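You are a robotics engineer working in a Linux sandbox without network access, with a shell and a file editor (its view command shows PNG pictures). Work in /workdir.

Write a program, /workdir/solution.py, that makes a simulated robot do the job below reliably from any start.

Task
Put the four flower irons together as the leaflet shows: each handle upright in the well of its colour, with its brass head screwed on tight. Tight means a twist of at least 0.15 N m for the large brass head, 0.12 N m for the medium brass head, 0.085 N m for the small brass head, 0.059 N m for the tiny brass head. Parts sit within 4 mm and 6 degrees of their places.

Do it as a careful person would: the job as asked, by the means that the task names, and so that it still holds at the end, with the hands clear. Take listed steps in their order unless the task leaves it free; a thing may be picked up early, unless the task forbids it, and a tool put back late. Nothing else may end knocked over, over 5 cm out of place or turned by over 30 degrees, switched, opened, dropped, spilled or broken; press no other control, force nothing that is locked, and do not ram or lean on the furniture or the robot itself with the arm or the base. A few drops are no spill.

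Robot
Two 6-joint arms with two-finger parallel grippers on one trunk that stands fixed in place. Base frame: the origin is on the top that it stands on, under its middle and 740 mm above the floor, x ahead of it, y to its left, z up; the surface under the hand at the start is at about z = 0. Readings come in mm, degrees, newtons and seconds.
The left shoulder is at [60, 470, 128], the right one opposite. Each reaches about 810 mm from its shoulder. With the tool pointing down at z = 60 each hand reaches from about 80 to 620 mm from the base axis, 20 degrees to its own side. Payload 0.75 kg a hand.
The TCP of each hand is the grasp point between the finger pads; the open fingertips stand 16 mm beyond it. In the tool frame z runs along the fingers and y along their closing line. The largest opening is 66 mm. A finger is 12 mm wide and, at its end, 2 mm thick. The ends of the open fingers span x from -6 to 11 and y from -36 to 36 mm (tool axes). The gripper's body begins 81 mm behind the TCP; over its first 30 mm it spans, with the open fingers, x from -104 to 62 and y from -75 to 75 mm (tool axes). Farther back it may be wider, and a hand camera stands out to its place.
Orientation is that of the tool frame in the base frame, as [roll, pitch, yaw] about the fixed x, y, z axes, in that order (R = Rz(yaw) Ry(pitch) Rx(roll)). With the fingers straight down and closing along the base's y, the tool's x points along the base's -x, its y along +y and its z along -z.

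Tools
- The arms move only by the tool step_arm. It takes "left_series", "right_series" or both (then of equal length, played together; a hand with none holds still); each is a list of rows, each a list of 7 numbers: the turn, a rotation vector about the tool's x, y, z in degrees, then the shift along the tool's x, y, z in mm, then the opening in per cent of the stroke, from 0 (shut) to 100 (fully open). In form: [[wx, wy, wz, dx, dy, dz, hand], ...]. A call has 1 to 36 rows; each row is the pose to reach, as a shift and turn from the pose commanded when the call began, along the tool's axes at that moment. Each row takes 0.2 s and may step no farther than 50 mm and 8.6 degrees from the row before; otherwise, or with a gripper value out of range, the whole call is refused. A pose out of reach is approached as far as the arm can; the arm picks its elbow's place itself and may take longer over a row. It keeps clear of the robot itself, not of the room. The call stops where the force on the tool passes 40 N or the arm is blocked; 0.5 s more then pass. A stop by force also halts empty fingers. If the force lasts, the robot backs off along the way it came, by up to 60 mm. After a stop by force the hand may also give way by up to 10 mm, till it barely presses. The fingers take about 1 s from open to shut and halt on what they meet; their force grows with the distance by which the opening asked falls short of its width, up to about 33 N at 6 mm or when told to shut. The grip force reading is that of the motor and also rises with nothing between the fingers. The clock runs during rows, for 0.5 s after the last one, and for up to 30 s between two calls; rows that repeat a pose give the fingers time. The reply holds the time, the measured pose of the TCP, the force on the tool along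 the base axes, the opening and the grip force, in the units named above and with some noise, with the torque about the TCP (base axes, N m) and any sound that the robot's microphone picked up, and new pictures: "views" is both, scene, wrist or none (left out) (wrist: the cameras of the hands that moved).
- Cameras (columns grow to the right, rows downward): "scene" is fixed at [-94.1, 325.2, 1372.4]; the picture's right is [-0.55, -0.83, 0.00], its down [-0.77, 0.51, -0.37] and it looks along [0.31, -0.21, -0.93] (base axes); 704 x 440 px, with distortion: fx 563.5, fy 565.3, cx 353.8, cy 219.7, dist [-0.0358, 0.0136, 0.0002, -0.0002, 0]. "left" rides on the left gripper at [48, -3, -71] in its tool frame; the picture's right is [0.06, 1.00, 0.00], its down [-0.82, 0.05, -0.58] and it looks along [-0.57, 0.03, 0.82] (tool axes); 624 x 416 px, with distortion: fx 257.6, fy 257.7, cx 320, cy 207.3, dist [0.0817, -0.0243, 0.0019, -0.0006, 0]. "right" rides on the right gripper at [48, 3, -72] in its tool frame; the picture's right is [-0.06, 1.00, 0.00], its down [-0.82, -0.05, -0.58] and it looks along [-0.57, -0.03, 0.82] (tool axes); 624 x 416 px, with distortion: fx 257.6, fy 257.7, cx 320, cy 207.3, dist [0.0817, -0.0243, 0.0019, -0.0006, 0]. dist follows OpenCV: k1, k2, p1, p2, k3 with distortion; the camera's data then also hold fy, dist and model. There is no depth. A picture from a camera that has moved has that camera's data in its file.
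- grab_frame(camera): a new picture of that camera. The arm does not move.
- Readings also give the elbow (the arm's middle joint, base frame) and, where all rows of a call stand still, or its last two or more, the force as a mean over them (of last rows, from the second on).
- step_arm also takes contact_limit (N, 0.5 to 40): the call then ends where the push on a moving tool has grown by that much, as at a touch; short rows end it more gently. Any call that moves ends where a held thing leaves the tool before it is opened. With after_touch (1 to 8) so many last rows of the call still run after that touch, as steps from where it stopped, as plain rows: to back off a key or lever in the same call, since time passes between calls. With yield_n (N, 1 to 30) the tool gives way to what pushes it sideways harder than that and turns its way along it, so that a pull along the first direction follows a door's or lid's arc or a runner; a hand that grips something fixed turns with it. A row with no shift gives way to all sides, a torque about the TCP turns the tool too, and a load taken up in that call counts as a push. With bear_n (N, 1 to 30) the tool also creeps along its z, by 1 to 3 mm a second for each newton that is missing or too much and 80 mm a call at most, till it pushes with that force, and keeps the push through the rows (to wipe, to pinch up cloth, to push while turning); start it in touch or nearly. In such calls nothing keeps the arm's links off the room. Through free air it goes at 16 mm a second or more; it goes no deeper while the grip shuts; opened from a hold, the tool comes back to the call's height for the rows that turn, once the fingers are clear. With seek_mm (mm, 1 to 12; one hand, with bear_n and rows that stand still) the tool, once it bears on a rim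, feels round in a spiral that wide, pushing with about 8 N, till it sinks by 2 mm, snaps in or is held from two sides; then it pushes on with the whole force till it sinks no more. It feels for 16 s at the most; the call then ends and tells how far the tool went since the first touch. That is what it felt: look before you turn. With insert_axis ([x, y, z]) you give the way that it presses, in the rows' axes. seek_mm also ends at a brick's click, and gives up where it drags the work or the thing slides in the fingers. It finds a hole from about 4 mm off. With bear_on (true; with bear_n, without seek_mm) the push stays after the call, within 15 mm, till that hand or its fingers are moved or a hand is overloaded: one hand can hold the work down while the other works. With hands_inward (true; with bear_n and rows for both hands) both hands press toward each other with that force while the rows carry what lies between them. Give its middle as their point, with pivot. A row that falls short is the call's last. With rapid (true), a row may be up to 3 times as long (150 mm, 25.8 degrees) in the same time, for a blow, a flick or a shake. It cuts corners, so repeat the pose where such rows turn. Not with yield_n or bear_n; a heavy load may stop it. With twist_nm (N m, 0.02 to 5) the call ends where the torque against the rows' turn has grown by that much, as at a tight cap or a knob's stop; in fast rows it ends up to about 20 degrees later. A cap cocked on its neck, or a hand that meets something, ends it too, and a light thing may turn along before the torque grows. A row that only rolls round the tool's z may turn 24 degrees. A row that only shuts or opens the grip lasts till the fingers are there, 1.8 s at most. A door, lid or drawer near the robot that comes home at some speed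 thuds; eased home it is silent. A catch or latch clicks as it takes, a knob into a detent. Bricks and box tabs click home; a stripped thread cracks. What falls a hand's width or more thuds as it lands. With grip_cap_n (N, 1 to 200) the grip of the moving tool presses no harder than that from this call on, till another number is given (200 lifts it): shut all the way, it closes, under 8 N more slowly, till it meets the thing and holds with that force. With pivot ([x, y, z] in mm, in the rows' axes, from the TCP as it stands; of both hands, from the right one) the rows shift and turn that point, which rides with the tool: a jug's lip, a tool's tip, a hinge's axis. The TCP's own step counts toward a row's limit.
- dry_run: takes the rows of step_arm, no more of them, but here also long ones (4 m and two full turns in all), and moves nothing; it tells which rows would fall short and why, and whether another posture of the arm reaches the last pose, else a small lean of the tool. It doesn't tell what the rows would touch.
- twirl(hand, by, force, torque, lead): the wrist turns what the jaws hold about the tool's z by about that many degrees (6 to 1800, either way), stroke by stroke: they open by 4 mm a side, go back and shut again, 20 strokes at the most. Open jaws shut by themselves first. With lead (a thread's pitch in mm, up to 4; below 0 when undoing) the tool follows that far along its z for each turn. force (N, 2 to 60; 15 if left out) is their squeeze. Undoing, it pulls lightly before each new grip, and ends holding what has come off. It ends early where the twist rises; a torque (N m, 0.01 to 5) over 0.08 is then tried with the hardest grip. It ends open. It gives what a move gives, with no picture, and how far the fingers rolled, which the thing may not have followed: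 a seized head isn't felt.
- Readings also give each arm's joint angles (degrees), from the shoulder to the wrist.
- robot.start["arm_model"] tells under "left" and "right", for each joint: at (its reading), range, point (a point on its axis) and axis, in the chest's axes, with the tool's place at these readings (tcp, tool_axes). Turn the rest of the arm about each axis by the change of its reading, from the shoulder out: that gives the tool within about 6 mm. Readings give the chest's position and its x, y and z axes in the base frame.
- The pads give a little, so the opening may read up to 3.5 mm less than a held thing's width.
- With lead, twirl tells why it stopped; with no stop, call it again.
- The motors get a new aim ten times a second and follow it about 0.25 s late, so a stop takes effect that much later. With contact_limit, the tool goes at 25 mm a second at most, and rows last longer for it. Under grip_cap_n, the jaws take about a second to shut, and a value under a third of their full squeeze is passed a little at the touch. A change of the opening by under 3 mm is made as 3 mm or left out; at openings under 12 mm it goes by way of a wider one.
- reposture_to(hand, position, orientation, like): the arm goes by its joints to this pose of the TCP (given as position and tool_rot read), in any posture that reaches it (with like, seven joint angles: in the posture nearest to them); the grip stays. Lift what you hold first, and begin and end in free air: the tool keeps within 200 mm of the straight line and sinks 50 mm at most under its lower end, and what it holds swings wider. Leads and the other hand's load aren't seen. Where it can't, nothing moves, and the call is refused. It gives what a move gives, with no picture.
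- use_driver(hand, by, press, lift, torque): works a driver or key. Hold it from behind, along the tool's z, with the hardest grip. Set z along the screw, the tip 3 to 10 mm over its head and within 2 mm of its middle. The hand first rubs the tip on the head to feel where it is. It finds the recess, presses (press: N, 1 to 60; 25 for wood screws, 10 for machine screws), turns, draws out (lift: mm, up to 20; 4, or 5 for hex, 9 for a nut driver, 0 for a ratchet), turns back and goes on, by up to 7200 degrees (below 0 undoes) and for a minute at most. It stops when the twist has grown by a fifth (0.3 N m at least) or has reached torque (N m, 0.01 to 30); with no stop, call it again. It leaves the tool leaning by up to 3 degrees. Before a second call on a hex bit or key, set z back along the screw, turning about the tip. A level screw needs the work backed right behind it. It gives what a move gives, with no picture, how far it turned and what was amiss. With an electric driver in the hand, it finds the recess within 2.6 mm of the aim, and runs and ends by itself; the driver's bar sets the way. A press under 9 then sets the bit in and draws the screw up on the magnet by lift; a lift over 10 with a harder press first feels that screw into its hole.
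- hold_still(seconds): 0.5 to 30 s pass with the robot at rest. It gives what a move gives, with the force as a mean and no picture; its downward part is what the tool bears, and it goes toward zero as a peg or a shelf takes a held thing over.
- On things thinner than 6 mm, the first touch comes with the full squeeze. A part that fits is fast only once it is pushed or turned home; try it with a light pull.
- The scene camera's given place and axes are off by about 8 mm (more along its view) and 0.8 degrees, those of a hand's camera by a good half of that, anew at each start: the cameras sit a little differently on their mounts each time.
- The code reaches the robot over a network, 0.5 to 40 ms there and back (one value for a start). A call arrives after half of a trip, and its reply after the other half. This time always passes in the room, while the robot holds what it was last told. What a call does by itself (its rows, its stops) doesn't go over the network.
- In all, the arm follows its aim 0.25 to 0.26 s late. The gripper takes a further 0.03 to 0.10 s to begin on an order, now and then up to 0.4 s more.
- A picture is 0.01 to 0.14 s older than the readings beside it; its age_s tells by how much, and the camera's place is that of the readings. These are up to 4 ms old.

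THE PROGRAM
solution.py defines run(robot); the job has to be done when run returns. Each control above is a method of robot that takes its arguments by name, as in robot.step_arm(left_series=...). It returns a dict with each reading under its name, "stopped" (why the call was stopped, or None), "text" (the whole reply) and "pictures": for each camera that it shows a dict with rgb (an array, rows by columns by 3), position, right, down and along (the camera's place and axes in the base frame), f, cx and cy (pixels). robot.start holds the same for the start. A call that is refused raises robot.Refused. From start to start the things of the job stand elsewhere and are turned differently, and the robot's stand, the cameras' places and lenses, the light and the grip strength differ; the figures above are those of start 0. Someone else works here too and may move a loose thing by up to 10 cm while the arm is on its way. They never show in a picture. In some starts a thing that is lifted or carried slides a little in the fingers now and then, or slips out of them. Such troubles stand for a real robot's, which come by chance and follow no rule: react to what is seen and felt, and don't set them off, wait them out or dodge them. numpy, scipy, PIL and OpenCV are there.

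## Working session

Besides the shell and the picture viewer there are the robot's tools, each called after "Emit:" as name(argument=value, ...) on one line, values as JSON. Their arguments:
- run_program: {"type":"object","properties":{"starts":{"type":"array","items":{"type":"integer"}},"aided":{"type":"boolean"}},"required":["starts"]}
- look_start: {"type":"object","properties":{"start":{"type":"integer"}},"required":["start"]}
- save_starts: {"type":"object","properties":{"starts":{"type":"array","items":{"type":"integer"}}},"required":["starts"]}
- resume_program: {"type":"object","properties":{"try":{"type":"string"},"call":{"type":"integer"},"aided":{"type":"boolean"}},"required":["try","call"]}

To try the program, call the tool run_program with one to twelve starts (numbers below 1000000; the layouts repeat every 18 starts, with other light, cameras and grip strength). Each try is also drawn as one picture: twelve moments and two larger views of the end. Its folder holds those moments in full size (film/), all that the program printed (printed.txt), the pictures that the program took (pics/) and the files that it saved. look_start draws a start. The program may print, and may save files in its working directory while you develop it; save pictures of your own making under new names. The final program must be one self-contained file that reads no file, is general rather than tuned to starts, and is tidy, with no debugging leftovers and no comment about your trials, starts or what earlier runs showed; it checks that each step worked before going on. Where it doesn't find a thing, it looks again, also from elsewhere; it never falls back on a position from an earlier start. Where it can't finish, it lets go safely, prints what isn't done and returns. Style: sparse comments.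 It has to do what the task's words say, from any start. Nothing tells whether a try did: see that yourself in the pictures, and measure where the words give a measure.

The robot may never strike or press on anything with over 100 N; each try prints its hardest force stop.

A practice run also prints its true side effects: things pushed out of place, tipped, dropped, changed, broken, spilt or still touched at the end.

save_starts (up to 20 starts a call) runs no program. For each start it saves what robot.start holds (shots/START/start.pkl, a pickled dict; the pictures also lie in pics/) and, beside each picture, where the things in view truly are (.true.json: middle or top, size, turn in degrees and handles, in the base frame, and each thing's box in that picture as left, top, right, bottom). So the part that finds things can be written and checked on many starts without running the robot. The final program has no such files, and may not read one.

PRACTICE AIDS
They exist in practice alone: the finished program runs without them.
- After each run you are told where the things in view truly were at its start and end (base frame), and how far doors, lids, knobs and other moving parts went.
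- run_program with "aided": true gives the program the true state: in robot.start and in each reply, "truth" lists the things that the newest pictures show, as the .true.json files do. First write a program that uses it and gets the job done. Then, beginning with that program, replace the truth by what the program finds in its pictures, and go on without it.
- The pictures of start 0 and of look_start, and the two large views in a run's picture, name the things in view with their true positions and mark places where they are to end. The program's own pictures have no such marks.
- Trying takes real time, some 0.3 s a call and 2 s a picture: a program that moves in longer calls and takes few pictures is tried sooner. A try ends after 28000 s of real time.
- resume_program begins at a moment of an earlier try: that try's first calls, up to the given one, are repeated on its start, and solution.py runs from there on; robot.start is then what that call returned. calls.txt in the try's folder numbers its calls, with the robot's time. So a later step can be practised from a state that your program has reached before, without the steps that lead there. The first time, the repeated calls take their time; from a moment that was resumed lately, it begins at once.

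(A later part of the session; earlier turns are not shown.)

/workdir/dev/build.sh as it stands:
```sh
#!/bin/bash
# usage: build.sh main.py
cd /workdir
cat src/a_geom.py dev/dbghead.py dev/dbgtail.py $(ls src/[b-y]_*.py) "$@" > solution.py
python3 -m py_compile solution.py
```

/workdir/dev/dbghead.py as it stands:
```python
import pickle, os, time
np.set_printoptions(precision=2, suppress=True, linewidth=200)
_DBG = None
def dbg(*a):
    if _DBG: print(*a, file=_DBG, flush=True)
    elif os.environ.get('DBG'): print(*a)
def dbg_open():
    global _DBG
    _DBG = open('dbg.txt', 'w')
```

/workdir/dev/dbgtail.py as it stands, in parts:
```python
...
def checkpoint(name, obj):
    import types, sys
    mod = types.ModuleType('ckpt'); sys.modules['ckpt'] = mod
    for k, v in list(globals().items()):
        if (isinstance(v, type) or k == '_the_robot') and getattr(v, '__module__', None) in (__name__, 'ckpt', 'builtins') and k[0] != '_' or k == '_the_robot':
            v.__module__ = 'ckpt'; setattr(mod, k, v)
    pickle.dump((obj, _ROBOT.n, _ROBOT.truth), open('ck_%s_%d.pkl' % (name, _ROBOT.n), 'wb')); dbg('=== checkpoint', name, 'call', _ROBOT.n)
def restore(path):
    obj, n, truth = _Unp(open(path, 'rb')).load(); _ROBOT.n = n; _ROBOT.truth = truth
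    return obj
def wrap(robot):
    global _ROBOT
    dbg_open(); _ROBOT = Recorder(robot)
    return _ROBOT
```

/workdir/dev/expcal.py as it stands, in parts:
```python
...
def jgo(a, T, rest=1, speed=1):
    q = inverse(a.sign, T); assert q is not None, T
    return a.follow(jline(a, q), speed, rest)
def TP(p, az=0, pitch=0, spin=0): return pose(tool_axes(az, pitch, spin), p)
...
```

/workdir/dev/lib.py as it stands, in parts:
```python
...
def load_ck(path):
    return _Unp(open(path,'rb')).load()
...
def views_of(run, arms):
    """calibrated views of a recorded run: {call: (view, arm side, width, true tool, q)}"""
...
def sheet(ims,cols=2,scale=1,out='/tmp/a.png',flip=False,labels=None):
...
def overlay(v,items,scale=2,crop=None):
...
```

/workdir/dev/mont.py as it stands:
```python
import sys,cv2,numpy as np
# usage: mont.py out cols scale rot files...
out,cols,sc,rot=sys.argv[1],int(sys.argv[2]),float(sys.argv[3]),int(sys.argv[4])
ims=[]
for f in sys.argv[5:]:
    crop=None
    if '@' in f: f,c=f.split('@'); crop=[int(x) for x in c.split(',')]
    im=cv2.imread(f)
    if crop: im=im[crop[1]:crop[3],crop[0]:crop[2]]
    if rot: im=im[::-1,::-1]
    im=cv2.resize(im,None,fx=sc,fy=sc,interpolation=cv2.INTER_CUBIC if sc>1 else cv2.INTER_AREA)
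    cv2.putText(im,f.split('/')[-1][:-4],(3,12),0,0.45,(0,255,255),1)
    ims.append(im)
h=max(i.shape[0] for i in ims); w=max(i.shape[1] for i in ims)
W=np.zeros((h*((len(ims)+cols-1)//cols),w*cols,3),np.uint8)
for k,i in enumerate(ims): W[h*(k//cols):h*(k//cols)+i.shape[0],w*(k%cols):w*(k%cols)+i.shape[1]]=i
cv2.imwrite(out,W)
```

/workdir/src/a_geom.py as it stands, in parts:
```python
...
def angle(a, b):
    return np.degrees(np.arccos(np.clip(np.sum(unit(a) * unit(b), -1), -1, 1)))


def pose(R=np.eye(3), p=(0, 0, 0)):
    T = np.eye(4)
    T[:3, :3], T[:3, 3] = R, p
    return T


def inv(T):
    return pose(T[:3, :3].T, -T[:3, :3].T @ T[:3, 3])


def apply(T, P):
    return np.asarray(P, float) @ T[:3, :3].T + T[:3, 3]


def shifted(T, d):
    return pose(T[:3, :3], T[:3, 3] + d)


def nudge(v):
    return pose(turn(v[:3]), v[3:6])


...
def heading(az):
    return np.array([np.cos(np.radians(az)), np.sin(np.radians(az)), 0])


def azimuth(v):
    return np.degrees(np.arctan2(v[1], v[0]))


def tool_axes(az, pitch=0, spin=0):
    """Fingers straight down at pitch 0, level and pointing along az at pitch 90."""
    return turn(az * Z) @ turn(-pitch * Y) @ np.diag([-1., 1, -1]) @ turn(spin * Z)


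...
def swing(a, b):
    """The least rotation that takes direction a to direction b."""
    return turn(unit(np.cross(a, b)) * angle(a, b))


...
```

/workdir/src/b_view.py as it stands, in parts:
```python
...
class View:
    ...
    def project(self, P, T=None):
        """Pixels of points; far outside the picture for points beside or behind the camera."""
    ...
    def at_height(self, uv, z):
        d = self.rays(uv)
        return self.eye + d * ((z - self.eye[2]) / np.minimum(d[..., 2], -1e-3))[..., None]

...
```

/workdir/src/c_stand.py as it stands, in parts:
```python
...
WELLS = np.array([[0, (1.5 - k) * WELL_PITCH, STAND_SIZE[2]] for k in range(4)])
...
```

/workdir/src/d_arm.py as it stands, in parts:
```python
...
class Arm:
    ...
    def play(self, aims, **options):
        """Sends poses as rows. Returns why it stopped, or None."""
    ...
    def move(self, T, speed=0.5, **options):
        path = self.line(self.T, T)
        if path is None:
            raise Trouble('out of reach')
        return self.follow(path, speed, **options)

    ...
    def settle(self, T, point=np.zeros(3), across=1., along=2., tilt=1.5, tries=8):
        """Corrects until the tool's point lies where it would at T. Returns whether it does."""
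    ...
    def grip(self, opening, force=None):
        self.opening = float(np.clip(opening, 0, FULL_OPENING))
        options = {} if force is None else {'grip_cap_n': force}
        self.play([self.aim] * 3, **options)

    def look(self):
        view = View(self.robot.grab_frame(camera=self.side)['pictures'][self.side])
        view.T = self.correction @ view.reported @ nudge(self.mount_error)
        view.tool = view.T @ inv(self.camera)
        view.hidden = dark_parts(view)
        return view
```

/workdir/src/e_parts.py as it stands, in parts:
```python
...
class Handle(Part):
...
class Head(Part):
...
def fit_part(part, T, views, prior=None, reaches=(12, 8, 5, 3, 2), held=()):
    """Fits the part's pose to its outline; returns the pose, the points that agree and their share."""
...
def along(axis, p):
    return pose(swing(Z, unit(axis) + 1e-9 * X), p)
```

```bash
cd /workdir && cat > dev/e2.py <<'E'
def moved_view(v, T):
    import copy
    w = copy.copy(v); w.T = T @ v.T; return w
def in_hand(a, part, guess, prior=None):
    v = a.look(); w = moved_view(v, inv(v.tool))
    T, n, sh = fit_part(part, guess, [w], prior=prior or (lambda M: [M[1, 3] / 1.0, M[1, 2] / .02]), held=[w])
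    dbg('in hand', part.name, T[:3, 3], T[:3, 2], n, sh, 'change', (inv(guess) @ T)[:3, 3], angle(guess[:3, 2], T[:3, 2])); return T
def run(robot):
    robot = wrap(robot)
    arms, stand = restore('/workdir/runs/007_start0/ck_cal_24.pkl'); L, R = arms
    k = 3; h = Handle('yellow'); a = heading(26); Th = along(a, np.array([390, 374, 20]) - 66 * a)
    beta = 15; pad = np.array([2.5, 0, 7])
    def grasp(Th):
        Rg = tool_axes(azimuth(Th[:, 2]), -beta); return pose(Rg, apply(Th, [0, 0, h.WAIST]) - Rg @ pad)
    L.grip(50)
    jgo(L, shifted(grasp(Th), 70 * Z), rest=2); v = L.look()
    Th, n, sh = fit_part(h, Th, [v], prior=lambda M: [M[2, 2] / .01]); dbg('handle', Th[:3, 3], Th[:3, 2], n, sh)
    G = grasp(Th); L.move(shifted(G, 25 * Z)); L.settle(shifted(G, 25 * Z)); v = L.look()
    Th, n, sh = fit_part(h, Th, [v], prior=lambda M: [M[2, 2] / .01]); dbg('handle', Th[:3, 3], Th[:3, 2], n, sh)
    G = grasp(Th); L.move(G, .25); L.settle(G); L.look()
    L.grip(0); hold = in_hand(L, h, inv(L.T) @ Th)
    L.move(shifted(L.T, 120 * Z)); hold = in_hand(L, h, hold)
    well = apply(stand, WELLS[k])
    def upright(z, az=-30):
        Rg = tool_axes(az, 90 - beta); Rg = swing(Rg @ hold[:3, 2], Z) @ Rg
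        return pose(Rg, well + z * Z - Rg @ hold[:3, 3])
    jgo(L, shifted(upright(70), [0, 100, 0])); L.move(upright(15)); hold = in_hand(L, h, hold)
    jgo(R, TP([330, -230, 150], 90, 25), rest=2)
    L.settle(upright(8), hold[:3, 3]); L.look(); R.look()
    checkpoint('over', (arms, stand, hold))
    for z in (-5, -20, -35, -45, -55):
        L.move(upright(z), .25); dbg('butt', apply(L.T, hold[:3, 3]) - well); R.look()
    hold = in_hand(L, h, hold)
    checkpoint('in', (arms, stand, hold))
    L.grip(50); L.look(); R.look(); L.move(L.T @ nudge([0, 0, 0, 0, 0, -60])); L.look()
E
dev/build.sh dev/expcal.py dev/e2.py
```

```text
(no output)
```

Emit:
resume_program(try="007_start0", call=24, aided=true)

```text
start 0: the program ran to its end; ended at 74 s after 37 calls; force stops 0; side effects: none; picture: runs/008_start0/film.png
truly, at the start (base frame, mm): red iron handle middle [411.0, 320.0, 22.0], turned -64.0 degrees; green iron handle middle [359.0, 428.0, 22.0], turned -64.0 degrees; blue iron handle middle [437.0, 266.0, 22.0], turned -64.0 degrees; yellow iron handle middle [385.0, 374.0, 22.0], turned -64.0 degrees; large brass head middle [412.0, -74.0, 13.0], turned 155.0 degrees; medium brass head middle [416.0, -367.0, 10.0], turned 67.0 degrees; small brass head middle [407.0, -187.0, 8.0], turned -17.0 degrees; tiny brass head middle [237.0, -330.0, 45.0], turned -100.0 degrees; drilled block middle [242.0, -300.0, 21.0], turned -100.0 degrees; leaflet middle [627.0, 37.0, 133.0], turned -89.0 degrees; handle rest middle [398.0, 347.0, 7.0], turned -64.0 degrees
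truly, at the end (base frame, mm): red iron handle middle [411.0, 320.0, 22.0], turned -64.0 degrees; green iron handle middle [359.0, 428.0, 22.0], turned -64.0 degrees; blue iron handle middle [437.0, 266.0, 22.0], turned -64.0 degrees; yellow iron handle middle [334.0, -80.0, 76.0], turned -105.0 degrees; large brass head middle [412.0, -74.0, 13.0], turned 155.0 degrees; medium brass head middle [416.0, -367.0, 10.0], turned 67.0 degrees; small brass head middle [407.0, -187.0, 8.0], turned -17.0 degrees; tiny brass head middle [237.0, -330.0, 45.0], turned -100.0 degrees; drilled block middle [242.0, -300.0, 21.0], turned -100.0 degrees; leaflet middle [627.0, 37.0, 133.0], turned -89.0 degrees; grey stock box middle [648.0, -430.0, 29.0], turned -88.0 degrees; handle rest middle [398.0, 347.0, 7.0], turned -64.0 degrees
```

```bash
cd /workdir && cut -c1-190 runs/008_start0/dbg.txt; ls runs/008_start0/pics/*.png | tr '\n' ' '; python3 dev/mont.py /tmp/a.png 4 0.7 1 $(ls runs/008_start0/pics/*.png | grep -v 000_ | tail -16)
```

```text
   left 3 rows at [294.46 426.56 241.09] lag [-0.4  -0.1  -3.81] F [ 1.3 -1.   0. ] w 50.1 0.0 t 44.1  
   left 7 rows at [400.92 374.32  95.02] lag [-1.74 -1.75  0.16] F [-3.   1.2 -0.3] w 50.1 0.0 t 46.0  
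   [call 27 picture {'camera': 'left'}]
handle [329.12 345.96  22.68] [ 0.9   0.43 -0.  ] 80 0.9876543209876543
   left 3 rows at [402.07 379.25  55.94] lag [ 3.2  -5.7   4.01] F [ 0.5 -0.6  2. ] w 50.1 0.1 t 47.2  
     settle [1.27 1.62 2.8 ] [-0.04  0.11  0.24]
   left 1 rows at [398.09 379.49  53.24] lag [ 0.84 -5.77 -2.79] F [ 4.1 -1.8 -2. ] w 50.1 0.1 t 47.9  
     settle [-1.39 -0.33 -0.71] [-0.11 -0.15 -0.22]
   left 2 rows at [399.05 379.93  53.  ] lag [ 0.4  -5.6  -2.75] F [ 5.1 -0.9 -1.2] w 50.1 0.1 t 48.8  
     settle [-0.32 -0.32 -0.67] [-0.38  0.17 -0.3 ]
   [call 31 picture {'camera': 'left'}]
handle [328.69 346.09  22.81] [ 0.9   0.43 -0.01] 72 1.0
   left 4 rows at [399.28 380.94  28.54] lag [ 2.62 -2.34  3.03] F [ 1.1 -0.1  1.2] w 50.1 0.1 t 50.2  
     settle [ 0.46 -0.86  0.19] [-0.23  0.34 -0.08]
   [call 33 picture {'camera': 'left'}]
   left 3 rows at [398.89 380.92  27.64] lag [ 2.22 -2.34  2.13] F [-0.7  0.7  2.7] w 21.0 33.0 t 51.7  
   [call 35 picture {'camera': 'left'}]
in hand yellow handle [72.28  0.1  22.87] [-0.98 -0.   -0.21] 54 0.7941176470588235 change [-1.62  0.75  2.62] 2.4437230948964133
   left 7 rows at [397.3  380.67 144.65] lag [-1.27 -2.45 -8.29] F [ 0.1  0.  -3.9] w 21.0 33.1 t 53.7  
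   [call 37 picture {'camera': 'left'}]
in hand yellow handle [71.63  0.08 24.05] [-0.98  0.   -0.22] 53 0.7681159420289855 change [1.17 0.54 0.39] 0.6442082365841034
   left 20 rows at [335.3   25.97 202.63] lag [0.89 1.63 5.97] F [-0.1 -1.   0.2] w 21.0 32.9 t 58.4  
   left 6 rows at [337.1  -75.47 132.65] lag [ 3.91  1.83 -3.56] F [-0.5  6.2 -0.2] w 21.0 33.2 t 60.1  
   [call 40 picture {'camera': 'left'}]
in hand yellow handle [71.44 -0.26 23.84] [-0.98  0.01 -0.21] 47 0.6811594202898551 change [ 0.   -0.38  0.23] 0.3543621437866222
   right 15 rows at [ 334.01 -228.28  152.43] lag [ 2.9  -1.59  5.58] F [0.5 0.1 2.5] w 66.1 0.1 t 63.6  
     settle [ 1.86 -0.45 -2.25] [ 0.06 -0.41  0.42]
   left 1 rows at [333.73 -77.91 134.71] lag [ 4.43 -2.28 -8.68] F [ 0.9 -3.6 -1.1] w 21.0 32.9 t 64.3  
     settle [ 3.09  2.39 -0.71] [-0.28  0.39  0.23]
   left 2 rows at [334.6  -74.9  131.96] lag [ 4.18 -2.29 -8.81] F [ 1.5 -4.2 -1.5] w 21.0 32.5 t 65.3  
     settle [-0.05  0.12  0.38] [ 0.62 -0.35  1.14]
   [call 44 picture {'camera': 'left'}]
   [call 45 picture {'camera': 'right'}]
=== checkpoint over call 45
   left 3 rows at [332.92 -73.05 121.01] lag [3.33 0.09 3.05] F [ 0.9 -1.3  0.9] w 21.0 32.8 t 66.4  
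butt [-1.15  2.89 -2.89]
   [call 47 picture {'camera': 'right'}]
   left 2 rows at [332.07 -75.72 102.75] lag [ 1.7   1.42 -1.51] F [-0.2  3.2  1.4] w 21.0 32.7 t 67.5  
butt [ -1.84   0.18 -21.14]
   [call 49 picture {'camera': 'right'}]
   left 2 rows at [333.2  -75.67  88.3 ] lag [-0.04  0.61 -1.92] F [-2.   2.6  0.8] w 21.0 33.9 t 68.4  
butt [ -0.72   0.2  -35.58]
   [call 51 picture {'camera': 'right'}]
   left 1 rows at [334.16 -75.94  86.92] lag [0.11 0.06 5.18] F [-2.3  5.8  5.4] w 21.0 32.7 t 69.2  
butt [  1.12  -0.58 -36.85]
   [call 53 picture {'camera': 'right'}]
   left 3 rows at [335.43 -77.17  86.48] lag [ 1.27 -4.26 25.73] F [-6.  12.4 16.1] w 21.0 33.2 t 70.3  
butt [  3.43  -3.54 -37.05]
   [call 55 picture {'camera': 'right'}]
   [call 56 picture {'camera': 'left'}]
in hand yellow handle [70.22  0.68 22.95] [-0.99 -0.01 -0.17] 43 0.6142857142857143 change [-0.95  0.58  1.38] 2.908617906959821
=== checkpoint in call 56
   left 3 rows at [335.63 -77.05  86.48] lag [ 1.47 -4.16 25.73] F [0.9 1.2 0.9] w 50.1 0.0 t 72.3  
   [call 58 picture {'camera': 'left'}]
   [call 59 picture {'camera': 'right'}]
   left 4 rows at [284.65 -46.92  70.18] lag [  4.24  -2.49 -12.66] F [-0.2 -5.4 -3. ] w 50.1 0.1 t 73.7  
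   [call 61 picture {'camera': 'left'}]
runs/008_start0/pics/034_left.png runs/008_start0/pics/038_left.png runs/008_start0/pics/040_left.png runs/008_start0/pics/043_left.png runs/008_start0/pics/045_left.png runs/008_start0/pics/049_left.png runs/008_start0/pics/054_left.png runs/008_start0/pics/055_right.png runs/008_start0/pics/057_right.png runs/008_start0/pics/059_right.png runs/008_start0/pics/061_right.png runs/008_start0/pics/064_right.png runs/008_start0/pics/066_right.png runs/008_start0/pics/067_left.png runs/008_start0/pics/069_left.png runs/008_start0/pics/070_right.png runs/008_start0/pics/072_left.png 
```

View /tmp/a.png

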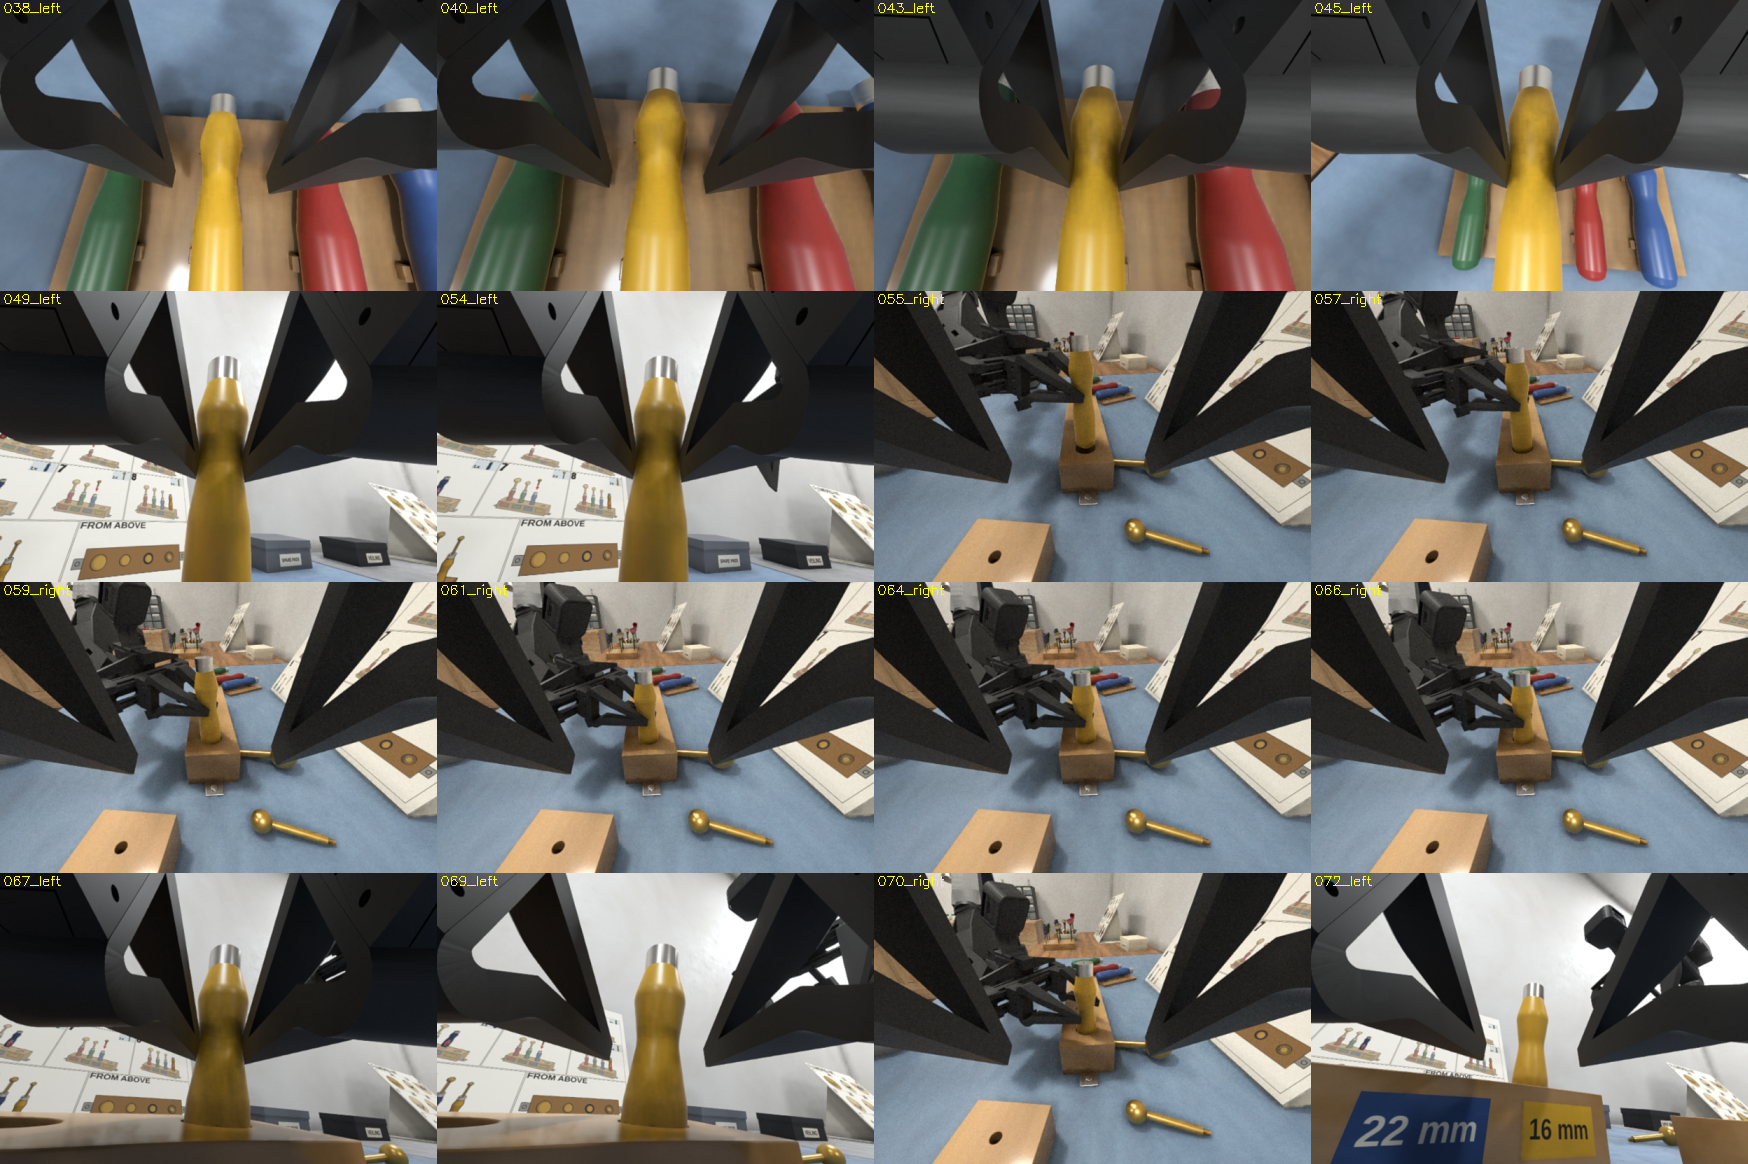

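```bash
cd /workdir && python3 - <<'E'
s=open('dev/e2.py').read()
open('dev/expcal.py','a').write(s[:s.index('def run')])
E
cat > dev/e3.py <<'E'
def run(robot):
    robot = wrap(robot)
    arms, stand, hold = restore('/workdir/runs/008_start0/ck_in_56.pkl'); L, R = arms
    L.play([shifted(L.reported, -3 * Z)] * 3); L.sag[:] = 0
    h = Head('tiny', 16, 4, .059); Th = along(-Z, [243, -331, 73]); pad = np.array([0, 0, 7.])
    R.grip(40)
    def grasp(c): Rg = tool_axes(40); return pose(Rg, c - Rg @ pad)
    jgo(R, shifted(grasp(Th[:3, 3]), 60 * Z), rest=2); v1 = R.look()
    Th, n, sh = fit_part(h, Th, [v1], prior=lambda M: [M[0, 2] / .05, M[1, 2] / .05, (M[2, 3] - 73) / 2]); dbg('head', Th[:3, 3], Th[:3, 2], n, sh)
    G = shifted(grasp(Th[:3, 3]), 22 * Z); R.move(G); R.settle(G); v2 = R.look()
    Th, n, sh = fit_part(h, Th, [v1, v2], prior=lambda M: [M[0, 2] / .05, M[1, 2] / .05, (M[2, 3] - 73) / 2]); dbg('head', Th[:3, 3], Th[:3, 2], n, sh)
    G = grasp(Th[:3, 3]); R.move(G, .25); R.settle(G, across=.5, along=1.5); R.look()
    R.grip(0); g = inv(R.T) @ Th
    R.move(shifted(R.T, 80 * Z), .3); g = in_hand(R, h, g, lambda M: [M[1, 3] / .7])
    top = apply(L.T @ hold, [0, 0, 132]); dbg('top', top)
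    def over(z):
        Rg = tool_axes(70); Rg = swing(Rg @ g[:3, 2], -Z) @ Rg
        return pose(Rg, top + z * Z - Rg @ apply(g, [0, 0, h.length]))
    R.move(shifted(R.T, 70 * Z)); R.move(over(25)); g = in_hand(R, h, g, lambda M: [M[1, 3] / .7]); L.look()
    R.move(over(8), .25); R.settle(over(8), apply(g, [0, 0, h.length]), across=.4, along=1.5); R.look(); L.look()
    checkpoint('over', (arms, stand, hold, g, top))
E
dev/build.sh dev/expcal.py dev/e3.py
```

```text
(no output)
```

Emit:
resume_program(try="008_start0", call=56, aided=true)

```text
start 0: the program ran to its end; ended at 102 s after 29 calls; force stops 0; side effects: fi handle yellow is still touched; fi head is still touched; picture: runs/009_start0/film.png
truly, at the start (base frame, mm): red iron handle middle [411.0, 320.0, 22.0], turned -64.0 degrees; green iron handle middle [359.0, 428.0, 22.0], turned -64.0 degrees; blue iron handle middle [437.0, 266.0, 22.0], turned -64.0 degrees; yellow iron handle middle [385.0, 374.0, 22.0], turned -64.0 degrees; large brass head middle [412.0, -74.0, 13.0], turned 155.0 degrees; medium brass head middle [416.0, -367.0, 10.0], turned 67.0 degrees; small brass head middle [407.0, -187.0, 8.0], turned -17.0 degrees; tiny brass head middle [237.0, -330.0, 45.0], turned -100.0 degrees; drilled block middle [242.0, -300.0, 21.0], turned -100.0 degrees; leaflet middle [627.0, 37.0, 133.0], turned -89.0 degrees; handle rest middle [398.0, 347.0, 7.0], turned -64.0 degrees
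truly, at the end (base frame, mm): red iron handle middle [411.0, 320.0, 22.0], turned -64.0 degrees; green iron handle middle [359.0, 428.0, 22.0], turned -64.0 degrees; blue iron handle middle [437.0, 266.0, 22.0], turned -64.0 degrees; yellow iron handle middle [334.0, -80.0, 76.0], turned -105.0 degrees; large brass head middle [412.0, -74.0, 13.0], turned 155.0 degrees; medium brass head middle [416.0, -367.0, 10.0], turned 67.0 degrees; small brass head middle [407.0, -187.0, 8.0], turned -17.0 degrees; tiny brass head middle [341.0, -64.0, 199.0], turned -61.0 degrees; drilled block middle [242.0, -300.0, 21.0], turned -100.0 degrees; leaflet middle [627.0, 37.0, 133.0], turned -89.0 degrees; handle rest middle [398.0, 347.0, 7.0], turned -64.0 degrees
```

```bash
cd /workdir && cut -c1-170 runs/009_start0/dbg.txt; python3 dev/mont.py /tmp/a.png 3 1 1 $(ls runs/009_start0/pics/*.png | grep -v 000_ | tail -6)
```

```text
   left 3 rows at [335.42 -76.96  86.29] lag [0.  0.2 2.8] F [-1.5  3.7  3.2] w 21.0 33.0 t 71.5  
   right 3 rows at [ 333.04 -227.58  151.53] lag [ 1.9  -0.89  4.68] F [-1.3 -0.5  1.4] w 40.0 0.0 t 73.0  
   right 10 rows at [ 242.28 -334.12  138.95] lag [ 0.88 -1.57 -1.02] F [4.  1.3 0.6] w 40.0 0.1 t 75.5  
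   [call 60 picture {'camera': 'right'}]
head [ 243.53 -329.74   72.13] [-0.02 -0.01 -1.  ] 38 0.5757575757575758
   right 3 rows at [ 243.27 -326.78  102.4 ] lag [1.14 0.46 4.03] F [ 1.  -1.1  2. ] w 40.0 0.0 t 76.7  
     settle [ 1.69 -2.44  1.28] [-0.17  0.15 -0.38]
   right 2 rows at [ 243.8  -328.99  101.01] lag [1.36 1.14 2.56] F [1.2 0.1 1.3] w 40.0 0.1 t 77.6  
     settle [ 0.69 -0.4  -0.11] [-0.68 -0.35 -0.06]
   [call 63 picture {'camera': 'right'}]
head [ 243.56 -329.69   72.25] [-0.03 -0.03 -1.  ] 74 0.5362318840579711
   right 3 rows at [ 242.97 -329.52   78.81] lag [0.78 2.59 2.6 ] F [-0.5  0.5  1.6] w 40.0 0.0 t 78.8  
     settle [-0.34 -0.51 -0.44] [ 0.02 -0.23 -0.03]
   right 2 rows at [ 242.98 -329.53   78.3 ] lag [0.2  2.74 2.1 ] F [0.6 0.9 1.3] w 40.0 0.1 t 79.7  
     settle [-0.34 -0.49 -0.95] [ 0.12 -0.23 -0.04]
   right 2 rows at [ 243.81 -329.65   78.12] lag [0.43 2.78 1.9 ] F [-0.5  0.6  2.1] w 40.0 0.2 t 80.6  
     settle [ 0.22  0.14 -1.13] [ 0.12 -0.12 -0.04]
   [call 67 picture {'camera': 'right'}]
   right 3 rows at [ 243.62 -329.75   77.62] lag [0.23 2.68 1.4 ] F [0.4 0.1 0.2] w 11.8 33.2 t 82.1  
   right 8 rows at [ 242.03 -333.47  157.56] lag [-2.4  -1.52 -4.01] F [-0.7  1.  -2.7] w 11.8 33.2 t 84.2  
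   [call 70 picture {'camera': 'right'}]
in hand tiny head [-0.28 -1.07  2.05] [-0.11  0.02  0.99] 47 0.6911764705882353 change [-0.86 -0.8  -3.33] 8.960925540228981
top [345.05 -82.78 145.15]
   right 4 rows at [ 240.76 -333.08  225.12] lag [-1.47 -2.26 -7.16] F [ 0.6  1.  -2.6] w 11.8 32.8 t 85.6  
   right 14 rows at [342.12 -81.66 238.04] lag [ 0.8  -3.08  3.08] F [-5.5 -9.  -4.6] w 11.8 32.9 t 89.0  
   [call 73 picture {'camera': 'right'}]
in hand tiny head [-0.1  -1.07  1.76] [ 0.65 -0.05  0.76] 29 0.42028985507246375 change [ 0.12 -0.09 -0.31] 46.8496527081861
   [call 74 picture {'camera': 'left'}]
   right 26 rows at [342.57 -82.16 218.68] lag [-1.29  2.06 -4.96] F [4.1 3.7 1.3] w 11.8 33.7 t 94.8  
     settle [-0.81 -1.75 -1.82] [ 0.36 -0.4   0.02]
   right 1 rows at [342.98 -83.52 220.39] lag [-1.85  2.64 -4.8 ] F [4.2 3.7 0.6] w 11.8 33.4 t 95.5  
     settle [-0.21 -0.82 -0.  ] [ 0.03  0.   -0.12]
   right 2 rows at [342.98 -83.62 220.39] lag [-2.44  2.6  -4.88] F [ 4.   4.  -0.1] w 11.8 33.1 t 96.4  
     settle [-0.29 -0.79  0.06] [ 0.03  0.   -0.12]
   right 2 rows at [344.52 -84.68 219.99] lag [-1.53  1.61 -5.41] F [ 1.8  3.5 -1.2] w 11.8 33.0 t 97.3  
     settle [-0.5   1.41 -0.11] [-0.38  0.41 -0.11]
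   right 2 rows at [343.81 -84.66 220.51] lag [-1.43  1.05 -5.17] F [ 2.2  2.7 -0.9] w 11.8 32.9 t 98.2  
     settle [-0.34  0.44  0.37] [-0.14  0.41 -0.18]
   right 2 rows at [343.81 -84.76 220.51] lag [-1.25  0.64 -5.38] F [ 1.7  2.4 -1.1] w 11.8 33.0 t 99.2  
     settle [-0.42  0.47  0.43] [-0.14  0.41 -0.18]
   right 2 rows at [343.83 -84.79 220.61] lag [-1.06  0.27 -5.53] F [ 1.9  3.  -0.1] w 11.8 32.5 t 100.1  
     settle [-0.36  0.58  0.53] [-0.24  0.41 -0.18]
   right 2 rows at [345.17 -84.26 221.11] lag [ 0.5   0.5  -5.27] F [3.7 4.5 0.3] w 11.8 32.4 t 101.0  
     settle [1.07 1.75 0.04] [-0.41  0.81 -0.25]
   right 2 rows at [343.07 -84.3  220.82] lag [-0.17  0.59 -5.1 ] F [ 2.9  3.2 -1.4] w 11.8 33.6 t 101.9  
     settle [ 0.07 -0.84  0.34] [ 0.04  0.62 -0.57]
   [call 84 picture {'camera': 'right'}]
   [call 85 picture {'camera': 'left'}]
=== checkpoint over call 85
```

View /tmp/a.png

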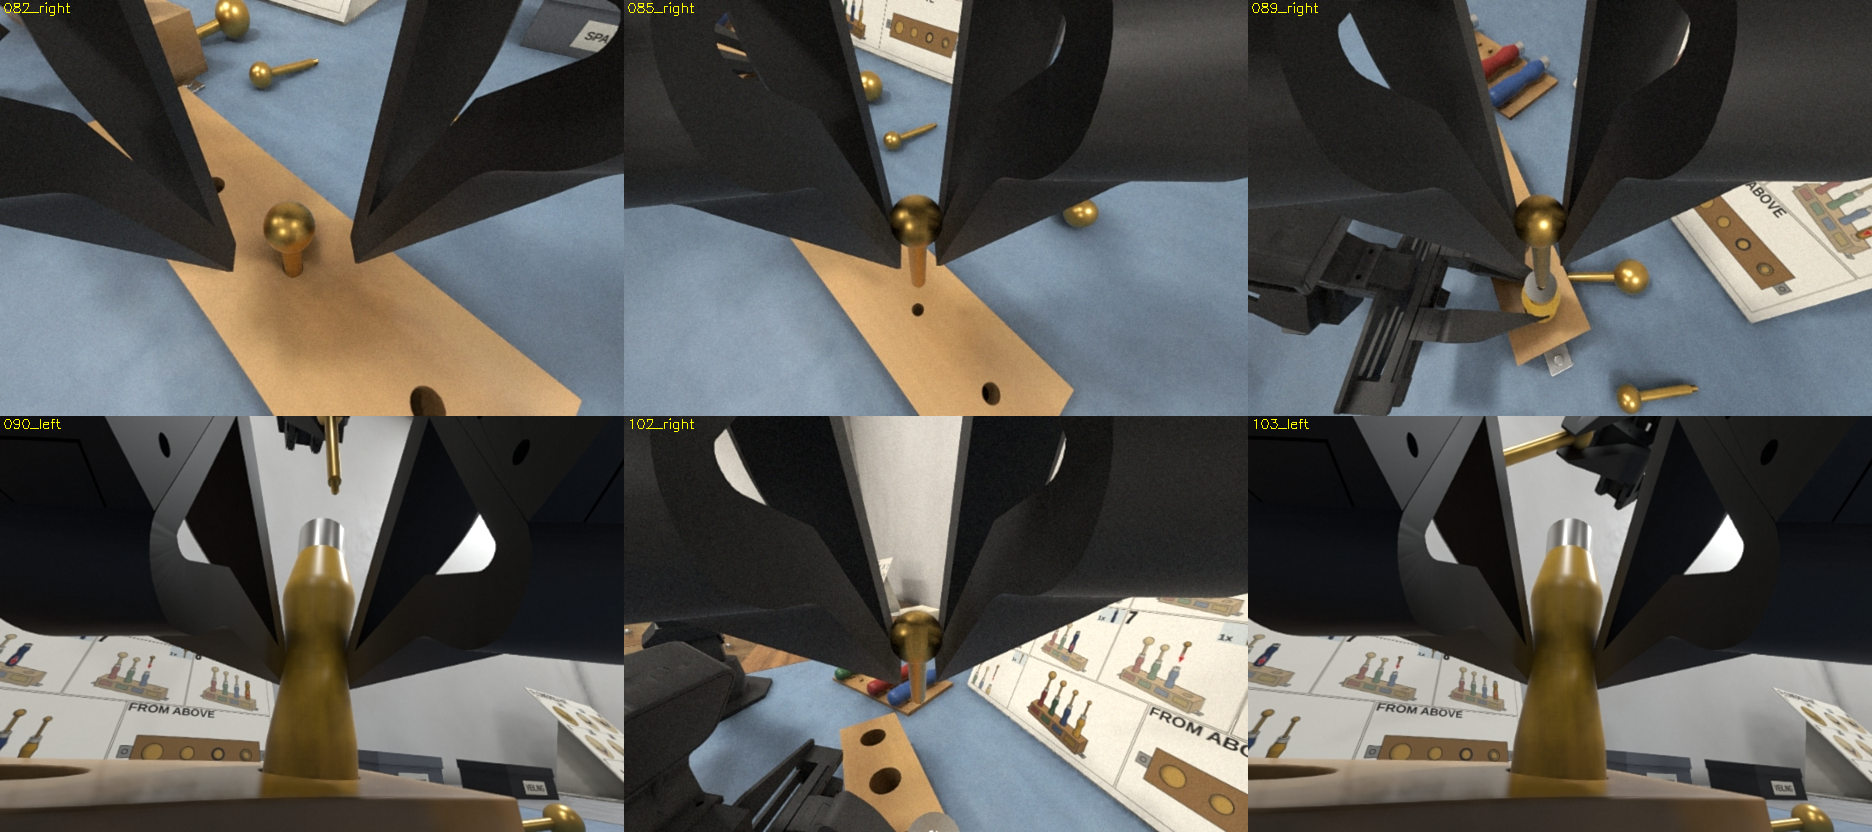

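```bash
cd /workdir && cat > dev/e4.py <<'E'
def run(robot):
    robot = wrap(robot)
    arms, stand, hold, g, top = restore('/workdir/runs/009_start0/ck_over_85.pkl'); L, R = arms
    h = Head('tiny', 16, 4, .059); g = along(Z, [0, 0, 5])
    def over(z, az=70):
        Rg = tool_axes(az); Rg = swing(Rg @ g[:3, 2], -Z) @ Rg
        return pose(Rg, top + z * Z - Rg @ apply(g, [0, 0, h.length]))
    R.move(over(20)); R.look(); L.look()
    for az in (160, -20, 50):
        R.move(over(12, az), 1); R.look(); L.look()
    R.move(over(4, 50), .25); R.settle(over(4, 50), apply(g, [0, 0, h.length]), across=.6, along=1.5); R.look(); L.look()
    checkpoint('over', (arms, stand, hold, g, top))
E
dev/build.sh dev/expcal.py dev/e4.py
```

```text
(no output)
```

Emit:
resume_program(try="009_start0", call=85, aided=true)

```text
start 0: the program ran to its end; ended at 124 s after 23 calls; force stops 0; side effects: fi handle yellow is still touched; fi head is still touched; picture: runs/010_start0/film.png
truly, at the start (base frame, mm): red iron handle middle [411.0, 320.0, 22.0], turned -64.0 degrees; green iron handle middle [359.0, 428.0, 22.0], turned -64.0 degrees; blue iron handle middle [437.0, 266.0, 22.0], turned -64.0 degrees; yellow iron handle middle [385.0, 374.0, 22.0], turned -64.0 degrees; large brass head middle [412.0, -74.0, 13.0], turned 155.0 degrees; medium brass head middle [416.0, -367.0, 10.0], turned 67.0 degrees; small brass head middle [407.0, -187.0, 8.0], turned -17.0 degrees; tiny brass head middle [237.0, -330.0, 45.0], turned -100.0 degrees; drilled block middle [242.0, -300.0, 21.0], turned -100.0 degrees; leaflet middle [627.0, 37.0, 133.0], turned -89.0 degrees; handle rest middle [398.0, 347.0, 7.0], turned -64.0 degrees
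truly, at the end (base frame, mm): red iron handle middle [411.0, 320.0, 22.0], turned -64.0 degrees; green iron handle middle [359.0, 428.0, 22.0], turned -64.0 degrees; blue iron handle middle [437.0, 266.0, 22.0], turned -64.0 degrees; yellow iron handle middle [334.0, -80.0, 76.0], turned -105.0 degrees; large brass head middle [412.0, -74.0, 13.0], turned 155.0 degrees; medium brass head middle [416.0, -367.0, 10.0], turned 67.0 degrees; small brass head middle [407.0, -187.0, 8.0], turned -17.0 degrees; tiny brass head middle [338.0, -83.0, 192.0], turned -90.0 degrees; drilled block middle [242.0, -300.0, 21.0], turned -100.0 degrees; leaflet middle [627.0, 37.0, 133.0], turned -89.0 degrees; handle rest middle [398.0, 347.0, 7.0], turned -64.0 degrees
```

```bash
cd /workdir && cut -c1-170 runs/010_start0/dbg.txt; python3 dev/mont.py /tmp/a.png 5 2.2 1 $(ls runs/010_start0/pics/*right.png | grep -v 000_ | tail -5 | sed 's/$/@250,80,420,240/') $(ls runs/010_start0/pics/*left.png | grep -v 000_ | tail -5 | sed 's/$/@220,256,390,416/')
```

```text
   right 12 rows at [343.58 -84.   237.8 ] lag [-0.4  -2.74  0.72] F [-5.2 -6.5 -4.3] w 11.8 32.7 t 104.9  
   [call 87 picture {'camera': 'right'}]
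   [call 88 picture {'camera': 'left'}]
   right 13 rows at [346.52 -82.34 228.6 ] lag [ 1.44 -1.32  3.33] F [1.1 2.  1.7] w 11.8 33.0 t 108.0  
   [call 90 picture {'camera': 'right'}]
   [call 91 picture {'camera': 'left'}]
   right 25 rows at [343.18 -82.56 227.34] lag [ 1.39  0.3  -6.74] F [ 1.4  0.5 -2. ] w 11.8 32.5 t 113.7  
   [call 93 picture {'camera': 'right'}]
   [call 94 picture {'camera': 'left'}]
   right 10 rows at [345.08 -82.07 228.46] lag [-0.55  3.23 -6.94] F [5.6 8.1 3.2] w 11.8 33.1 t 116.3  
   [call 96 picture {'camera': 'right'}]
   [call 97 picture {'camera': 'left'}]
   right 1 rows at [344.08 -83.   221.12] lag [-0.83  2.59 -6.07] F [5.4 7.1 2.5] w 11.8 32.6 t 117.1  
     settle [-0.72 -0.83  0.96] [ 0.19  0.06 -0.03]
   right 2 rows at [343.87 -83.19 221.32] lag [-1.82  2.37 -5.89] F [ 2.1  3.5 -0.4] w 11.8 32.3 t 118.0  
     settle [-0.87 -0.86  1.17] [ 0.19  0.16 -0.03]
   right 2 rows at [345.77 -83.51 221.18] lag [-0.81  1.98 -6.01] F [3.2 5.2 0.9] w 11.8 32.9 t 118.9  
     settle [0.36 1.17 1.02] [-0.12  0.36 -0.03]
   right 2 rows at [345.66 -83.7  221.28] lag [-0.09  1.44 -5.88] F [5.1 7.5 2. ] w 11.8 33.4 t 119.8  
     settle [0.27 1.21 1.13] [-0.12  0.46 -0.04]
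   right 2 rows at [343.97 -82.99 221.54] lag [-0.99  1.72 -5.66] F [ 2.7  3.5 -0.6] w 11.8 33.3 t 120.7  
     settle [-0.51 -1.05  1.38] [0.28 0.27 0.16]
   right 2 rows at [343.97 -83.09 221.63] lag [-1.81  1.82 -5.58] F [ 2.3  4.  -0.4] w 11.8 32.9 t 121.7  
     settle [-0.58 -0.98  1.48] [0.28 0.27 0.26]
   right 2 rows at [345.68 -83.22 221.7 ] lag [-0.93  1.84 -5.5 ] F [3.8 5.2 1.6] w 11.8 33.2 t 122.6  
     settle [0.79 0.79 1.54] [-0.02  0.57  0.26]
   right 1 rows at [345.17 -84.01 221.68] lag [-1.48 -0.25  0.77] F [-0.6 -1.2 -1.3] w 11.8 32.9 t 123.3  
     settle [-0.54  0.9   1.53] [-0.01  0.25 -0.33]
   right 1 rows at [345.17 -84.12 220.75] lag [-1.43 -1.5   1.05] F [-4.6 -6.6 -3.4] w 11.8 33.4 t 124.0  
     settle [-1.   1.1  0.6] [-0.11 -0.05 -0.12]
   [call 107 picture {'camera': 'right'}]
   [call 108 picture {'camera': 'left'}]
=== checkpoint over call 108
```

View /tmp/a.png

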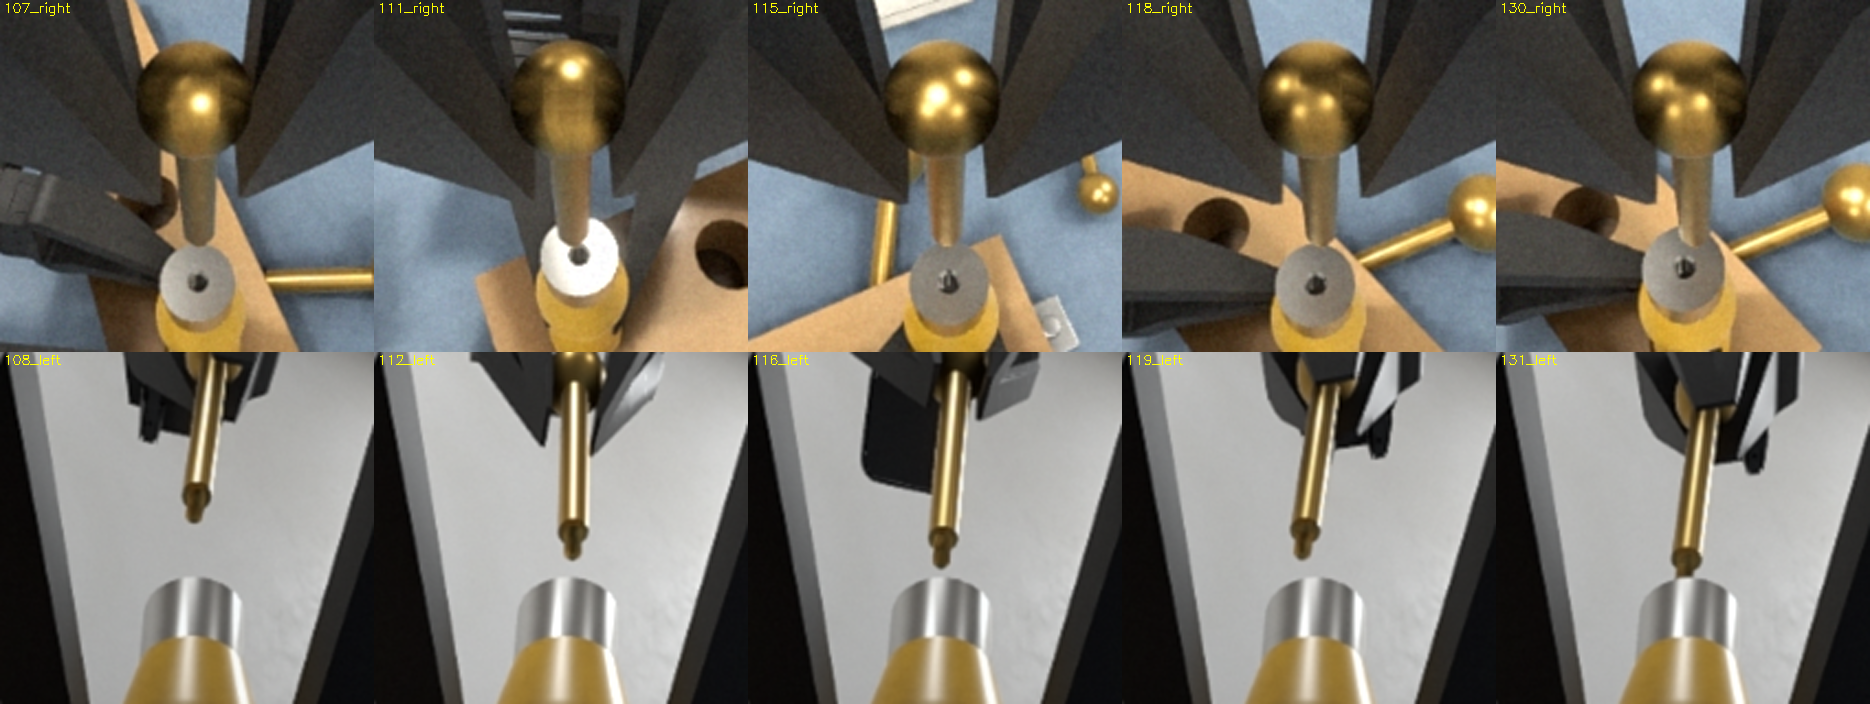

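```bash
cd /workdir && cat >> dev/lib.py <<'E'
def moved_view(v, T):
    import copy
    w = copy.copy(v); w.T = T @ v.T; return w
E
cat > /tmp/t3.py <<'E'
exec(open('/workdir/dev/lib.py').read())
(arms,stand,hold,g,top),n,truth=load_ck('runs/010_start0/ck_over_108.pkl')
V=views_of('runs/010_start0',arms); print(V.keys())
h=Head('tiny',16,4,.059)
Ls=[moved_view(V[k],inv(V[k].tools[1])) for k in (88,91,94,97,108)]
Rs=[moved_view(V[k],inv(V[k].tools[1])) for k in (87,90,93,96,107)]
ims=[]
for v in Ls:
    T,n,sh=fit_part(h,g,[v],held=Ls,prior=lambda M:[M[2,3]-5]); print(T[:3,3],T[:3,2],apply(T,[0,0,66]),n,sh); ims.append(overlay(v,[(h,T)],3,(300,400)))
T,n,sh=fit_part(h,g,Ls,held=Ls); print(T[:3,3],T[:3,2],apply(T,[0,0,66]),n,sh)
ims+=[overlay(v,[(h,T)],3,(300,400)) for v in Ls+Rs]
sheet(ims,5,1,flip=True)
H=Handle('yellow')
for k in (88,): T,n,sh=fit_part(H,arms[0].T@hold,[V[k]],held=[V[k]]); print('handle',T[:3,3],T[:3,2],apply(T,[0,0,132]),n,sh)
for k in (87,90,93,96,107):
    v=V[k]; p=v.project(top); x,y=np.round(p).astype(int); w=v.smooth[y-14:y+15,x-14:x+15].sum(-1); w=cv2.GaussianBlur(w,(0,0),2.2)-cv2.GaussianBlur(w,(0,0),5); w[:5]=w[-5:]=w[:,:5]=w[:,-5:]=0; j,i=np.unravel_index(w.argmin(),w.shape); print(k,v.at_height([x-14+i,y-14+j],141.),v.eye)
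E
python3 /tmp/t3.py
```

```text
dict_keys([87, 88, 90, 91, 93, 94, 96, 97, 107, 108])
[-0.19  0.31  5.02] [ 0.03 -0.74  0.67] [  2.05 -48.55  49.33] 28 0.5714285714285714
[-0.75 -0.75  4.8 ] [-0.01  0.03  1.  ] [-1.63  1.52 70.76] 35 0.5932203389830508
[2.65 1.32 4.96] [-0.71 -0.1   0.7 ] [-44.07  -5.21  51.11] 30 0.6
[0.23 1.29 5.02] [-0.17 -0.45  0.88] [-11.13 -28.13  62.99] 24 0.42857142857142855
[-0.23  0.95  5.09] [-0.05 -0.04  1.  ] [-3.46 -1.46 70.96] 39 0.5909090909090909
[-0.3   0.27  2.57] [-0.04  0.01  1.  ] [-2.74  0.83 68.53] 152 0.5409252669039146
handle [343.69 -80.68  13.13] [ 0.03 -0.02  1.  ] [347.07 -82.76 145.07] 42 0.6
87 [342.13 -82.26 141.  ] [ 331.28 -124.66  301.67]
90 [342.61 -81.21 141.  ] [386.73 -95.46 292.68]
93 [341.43 -82.11 141.  ] [303.54 -70.37 291.53]
96 [342.2 -82.1 141. ] [ 319.16 -115.55  292.42]
107 [342.22 -82.65 141.  ] [ 319.78 -117.39  284.96]
```

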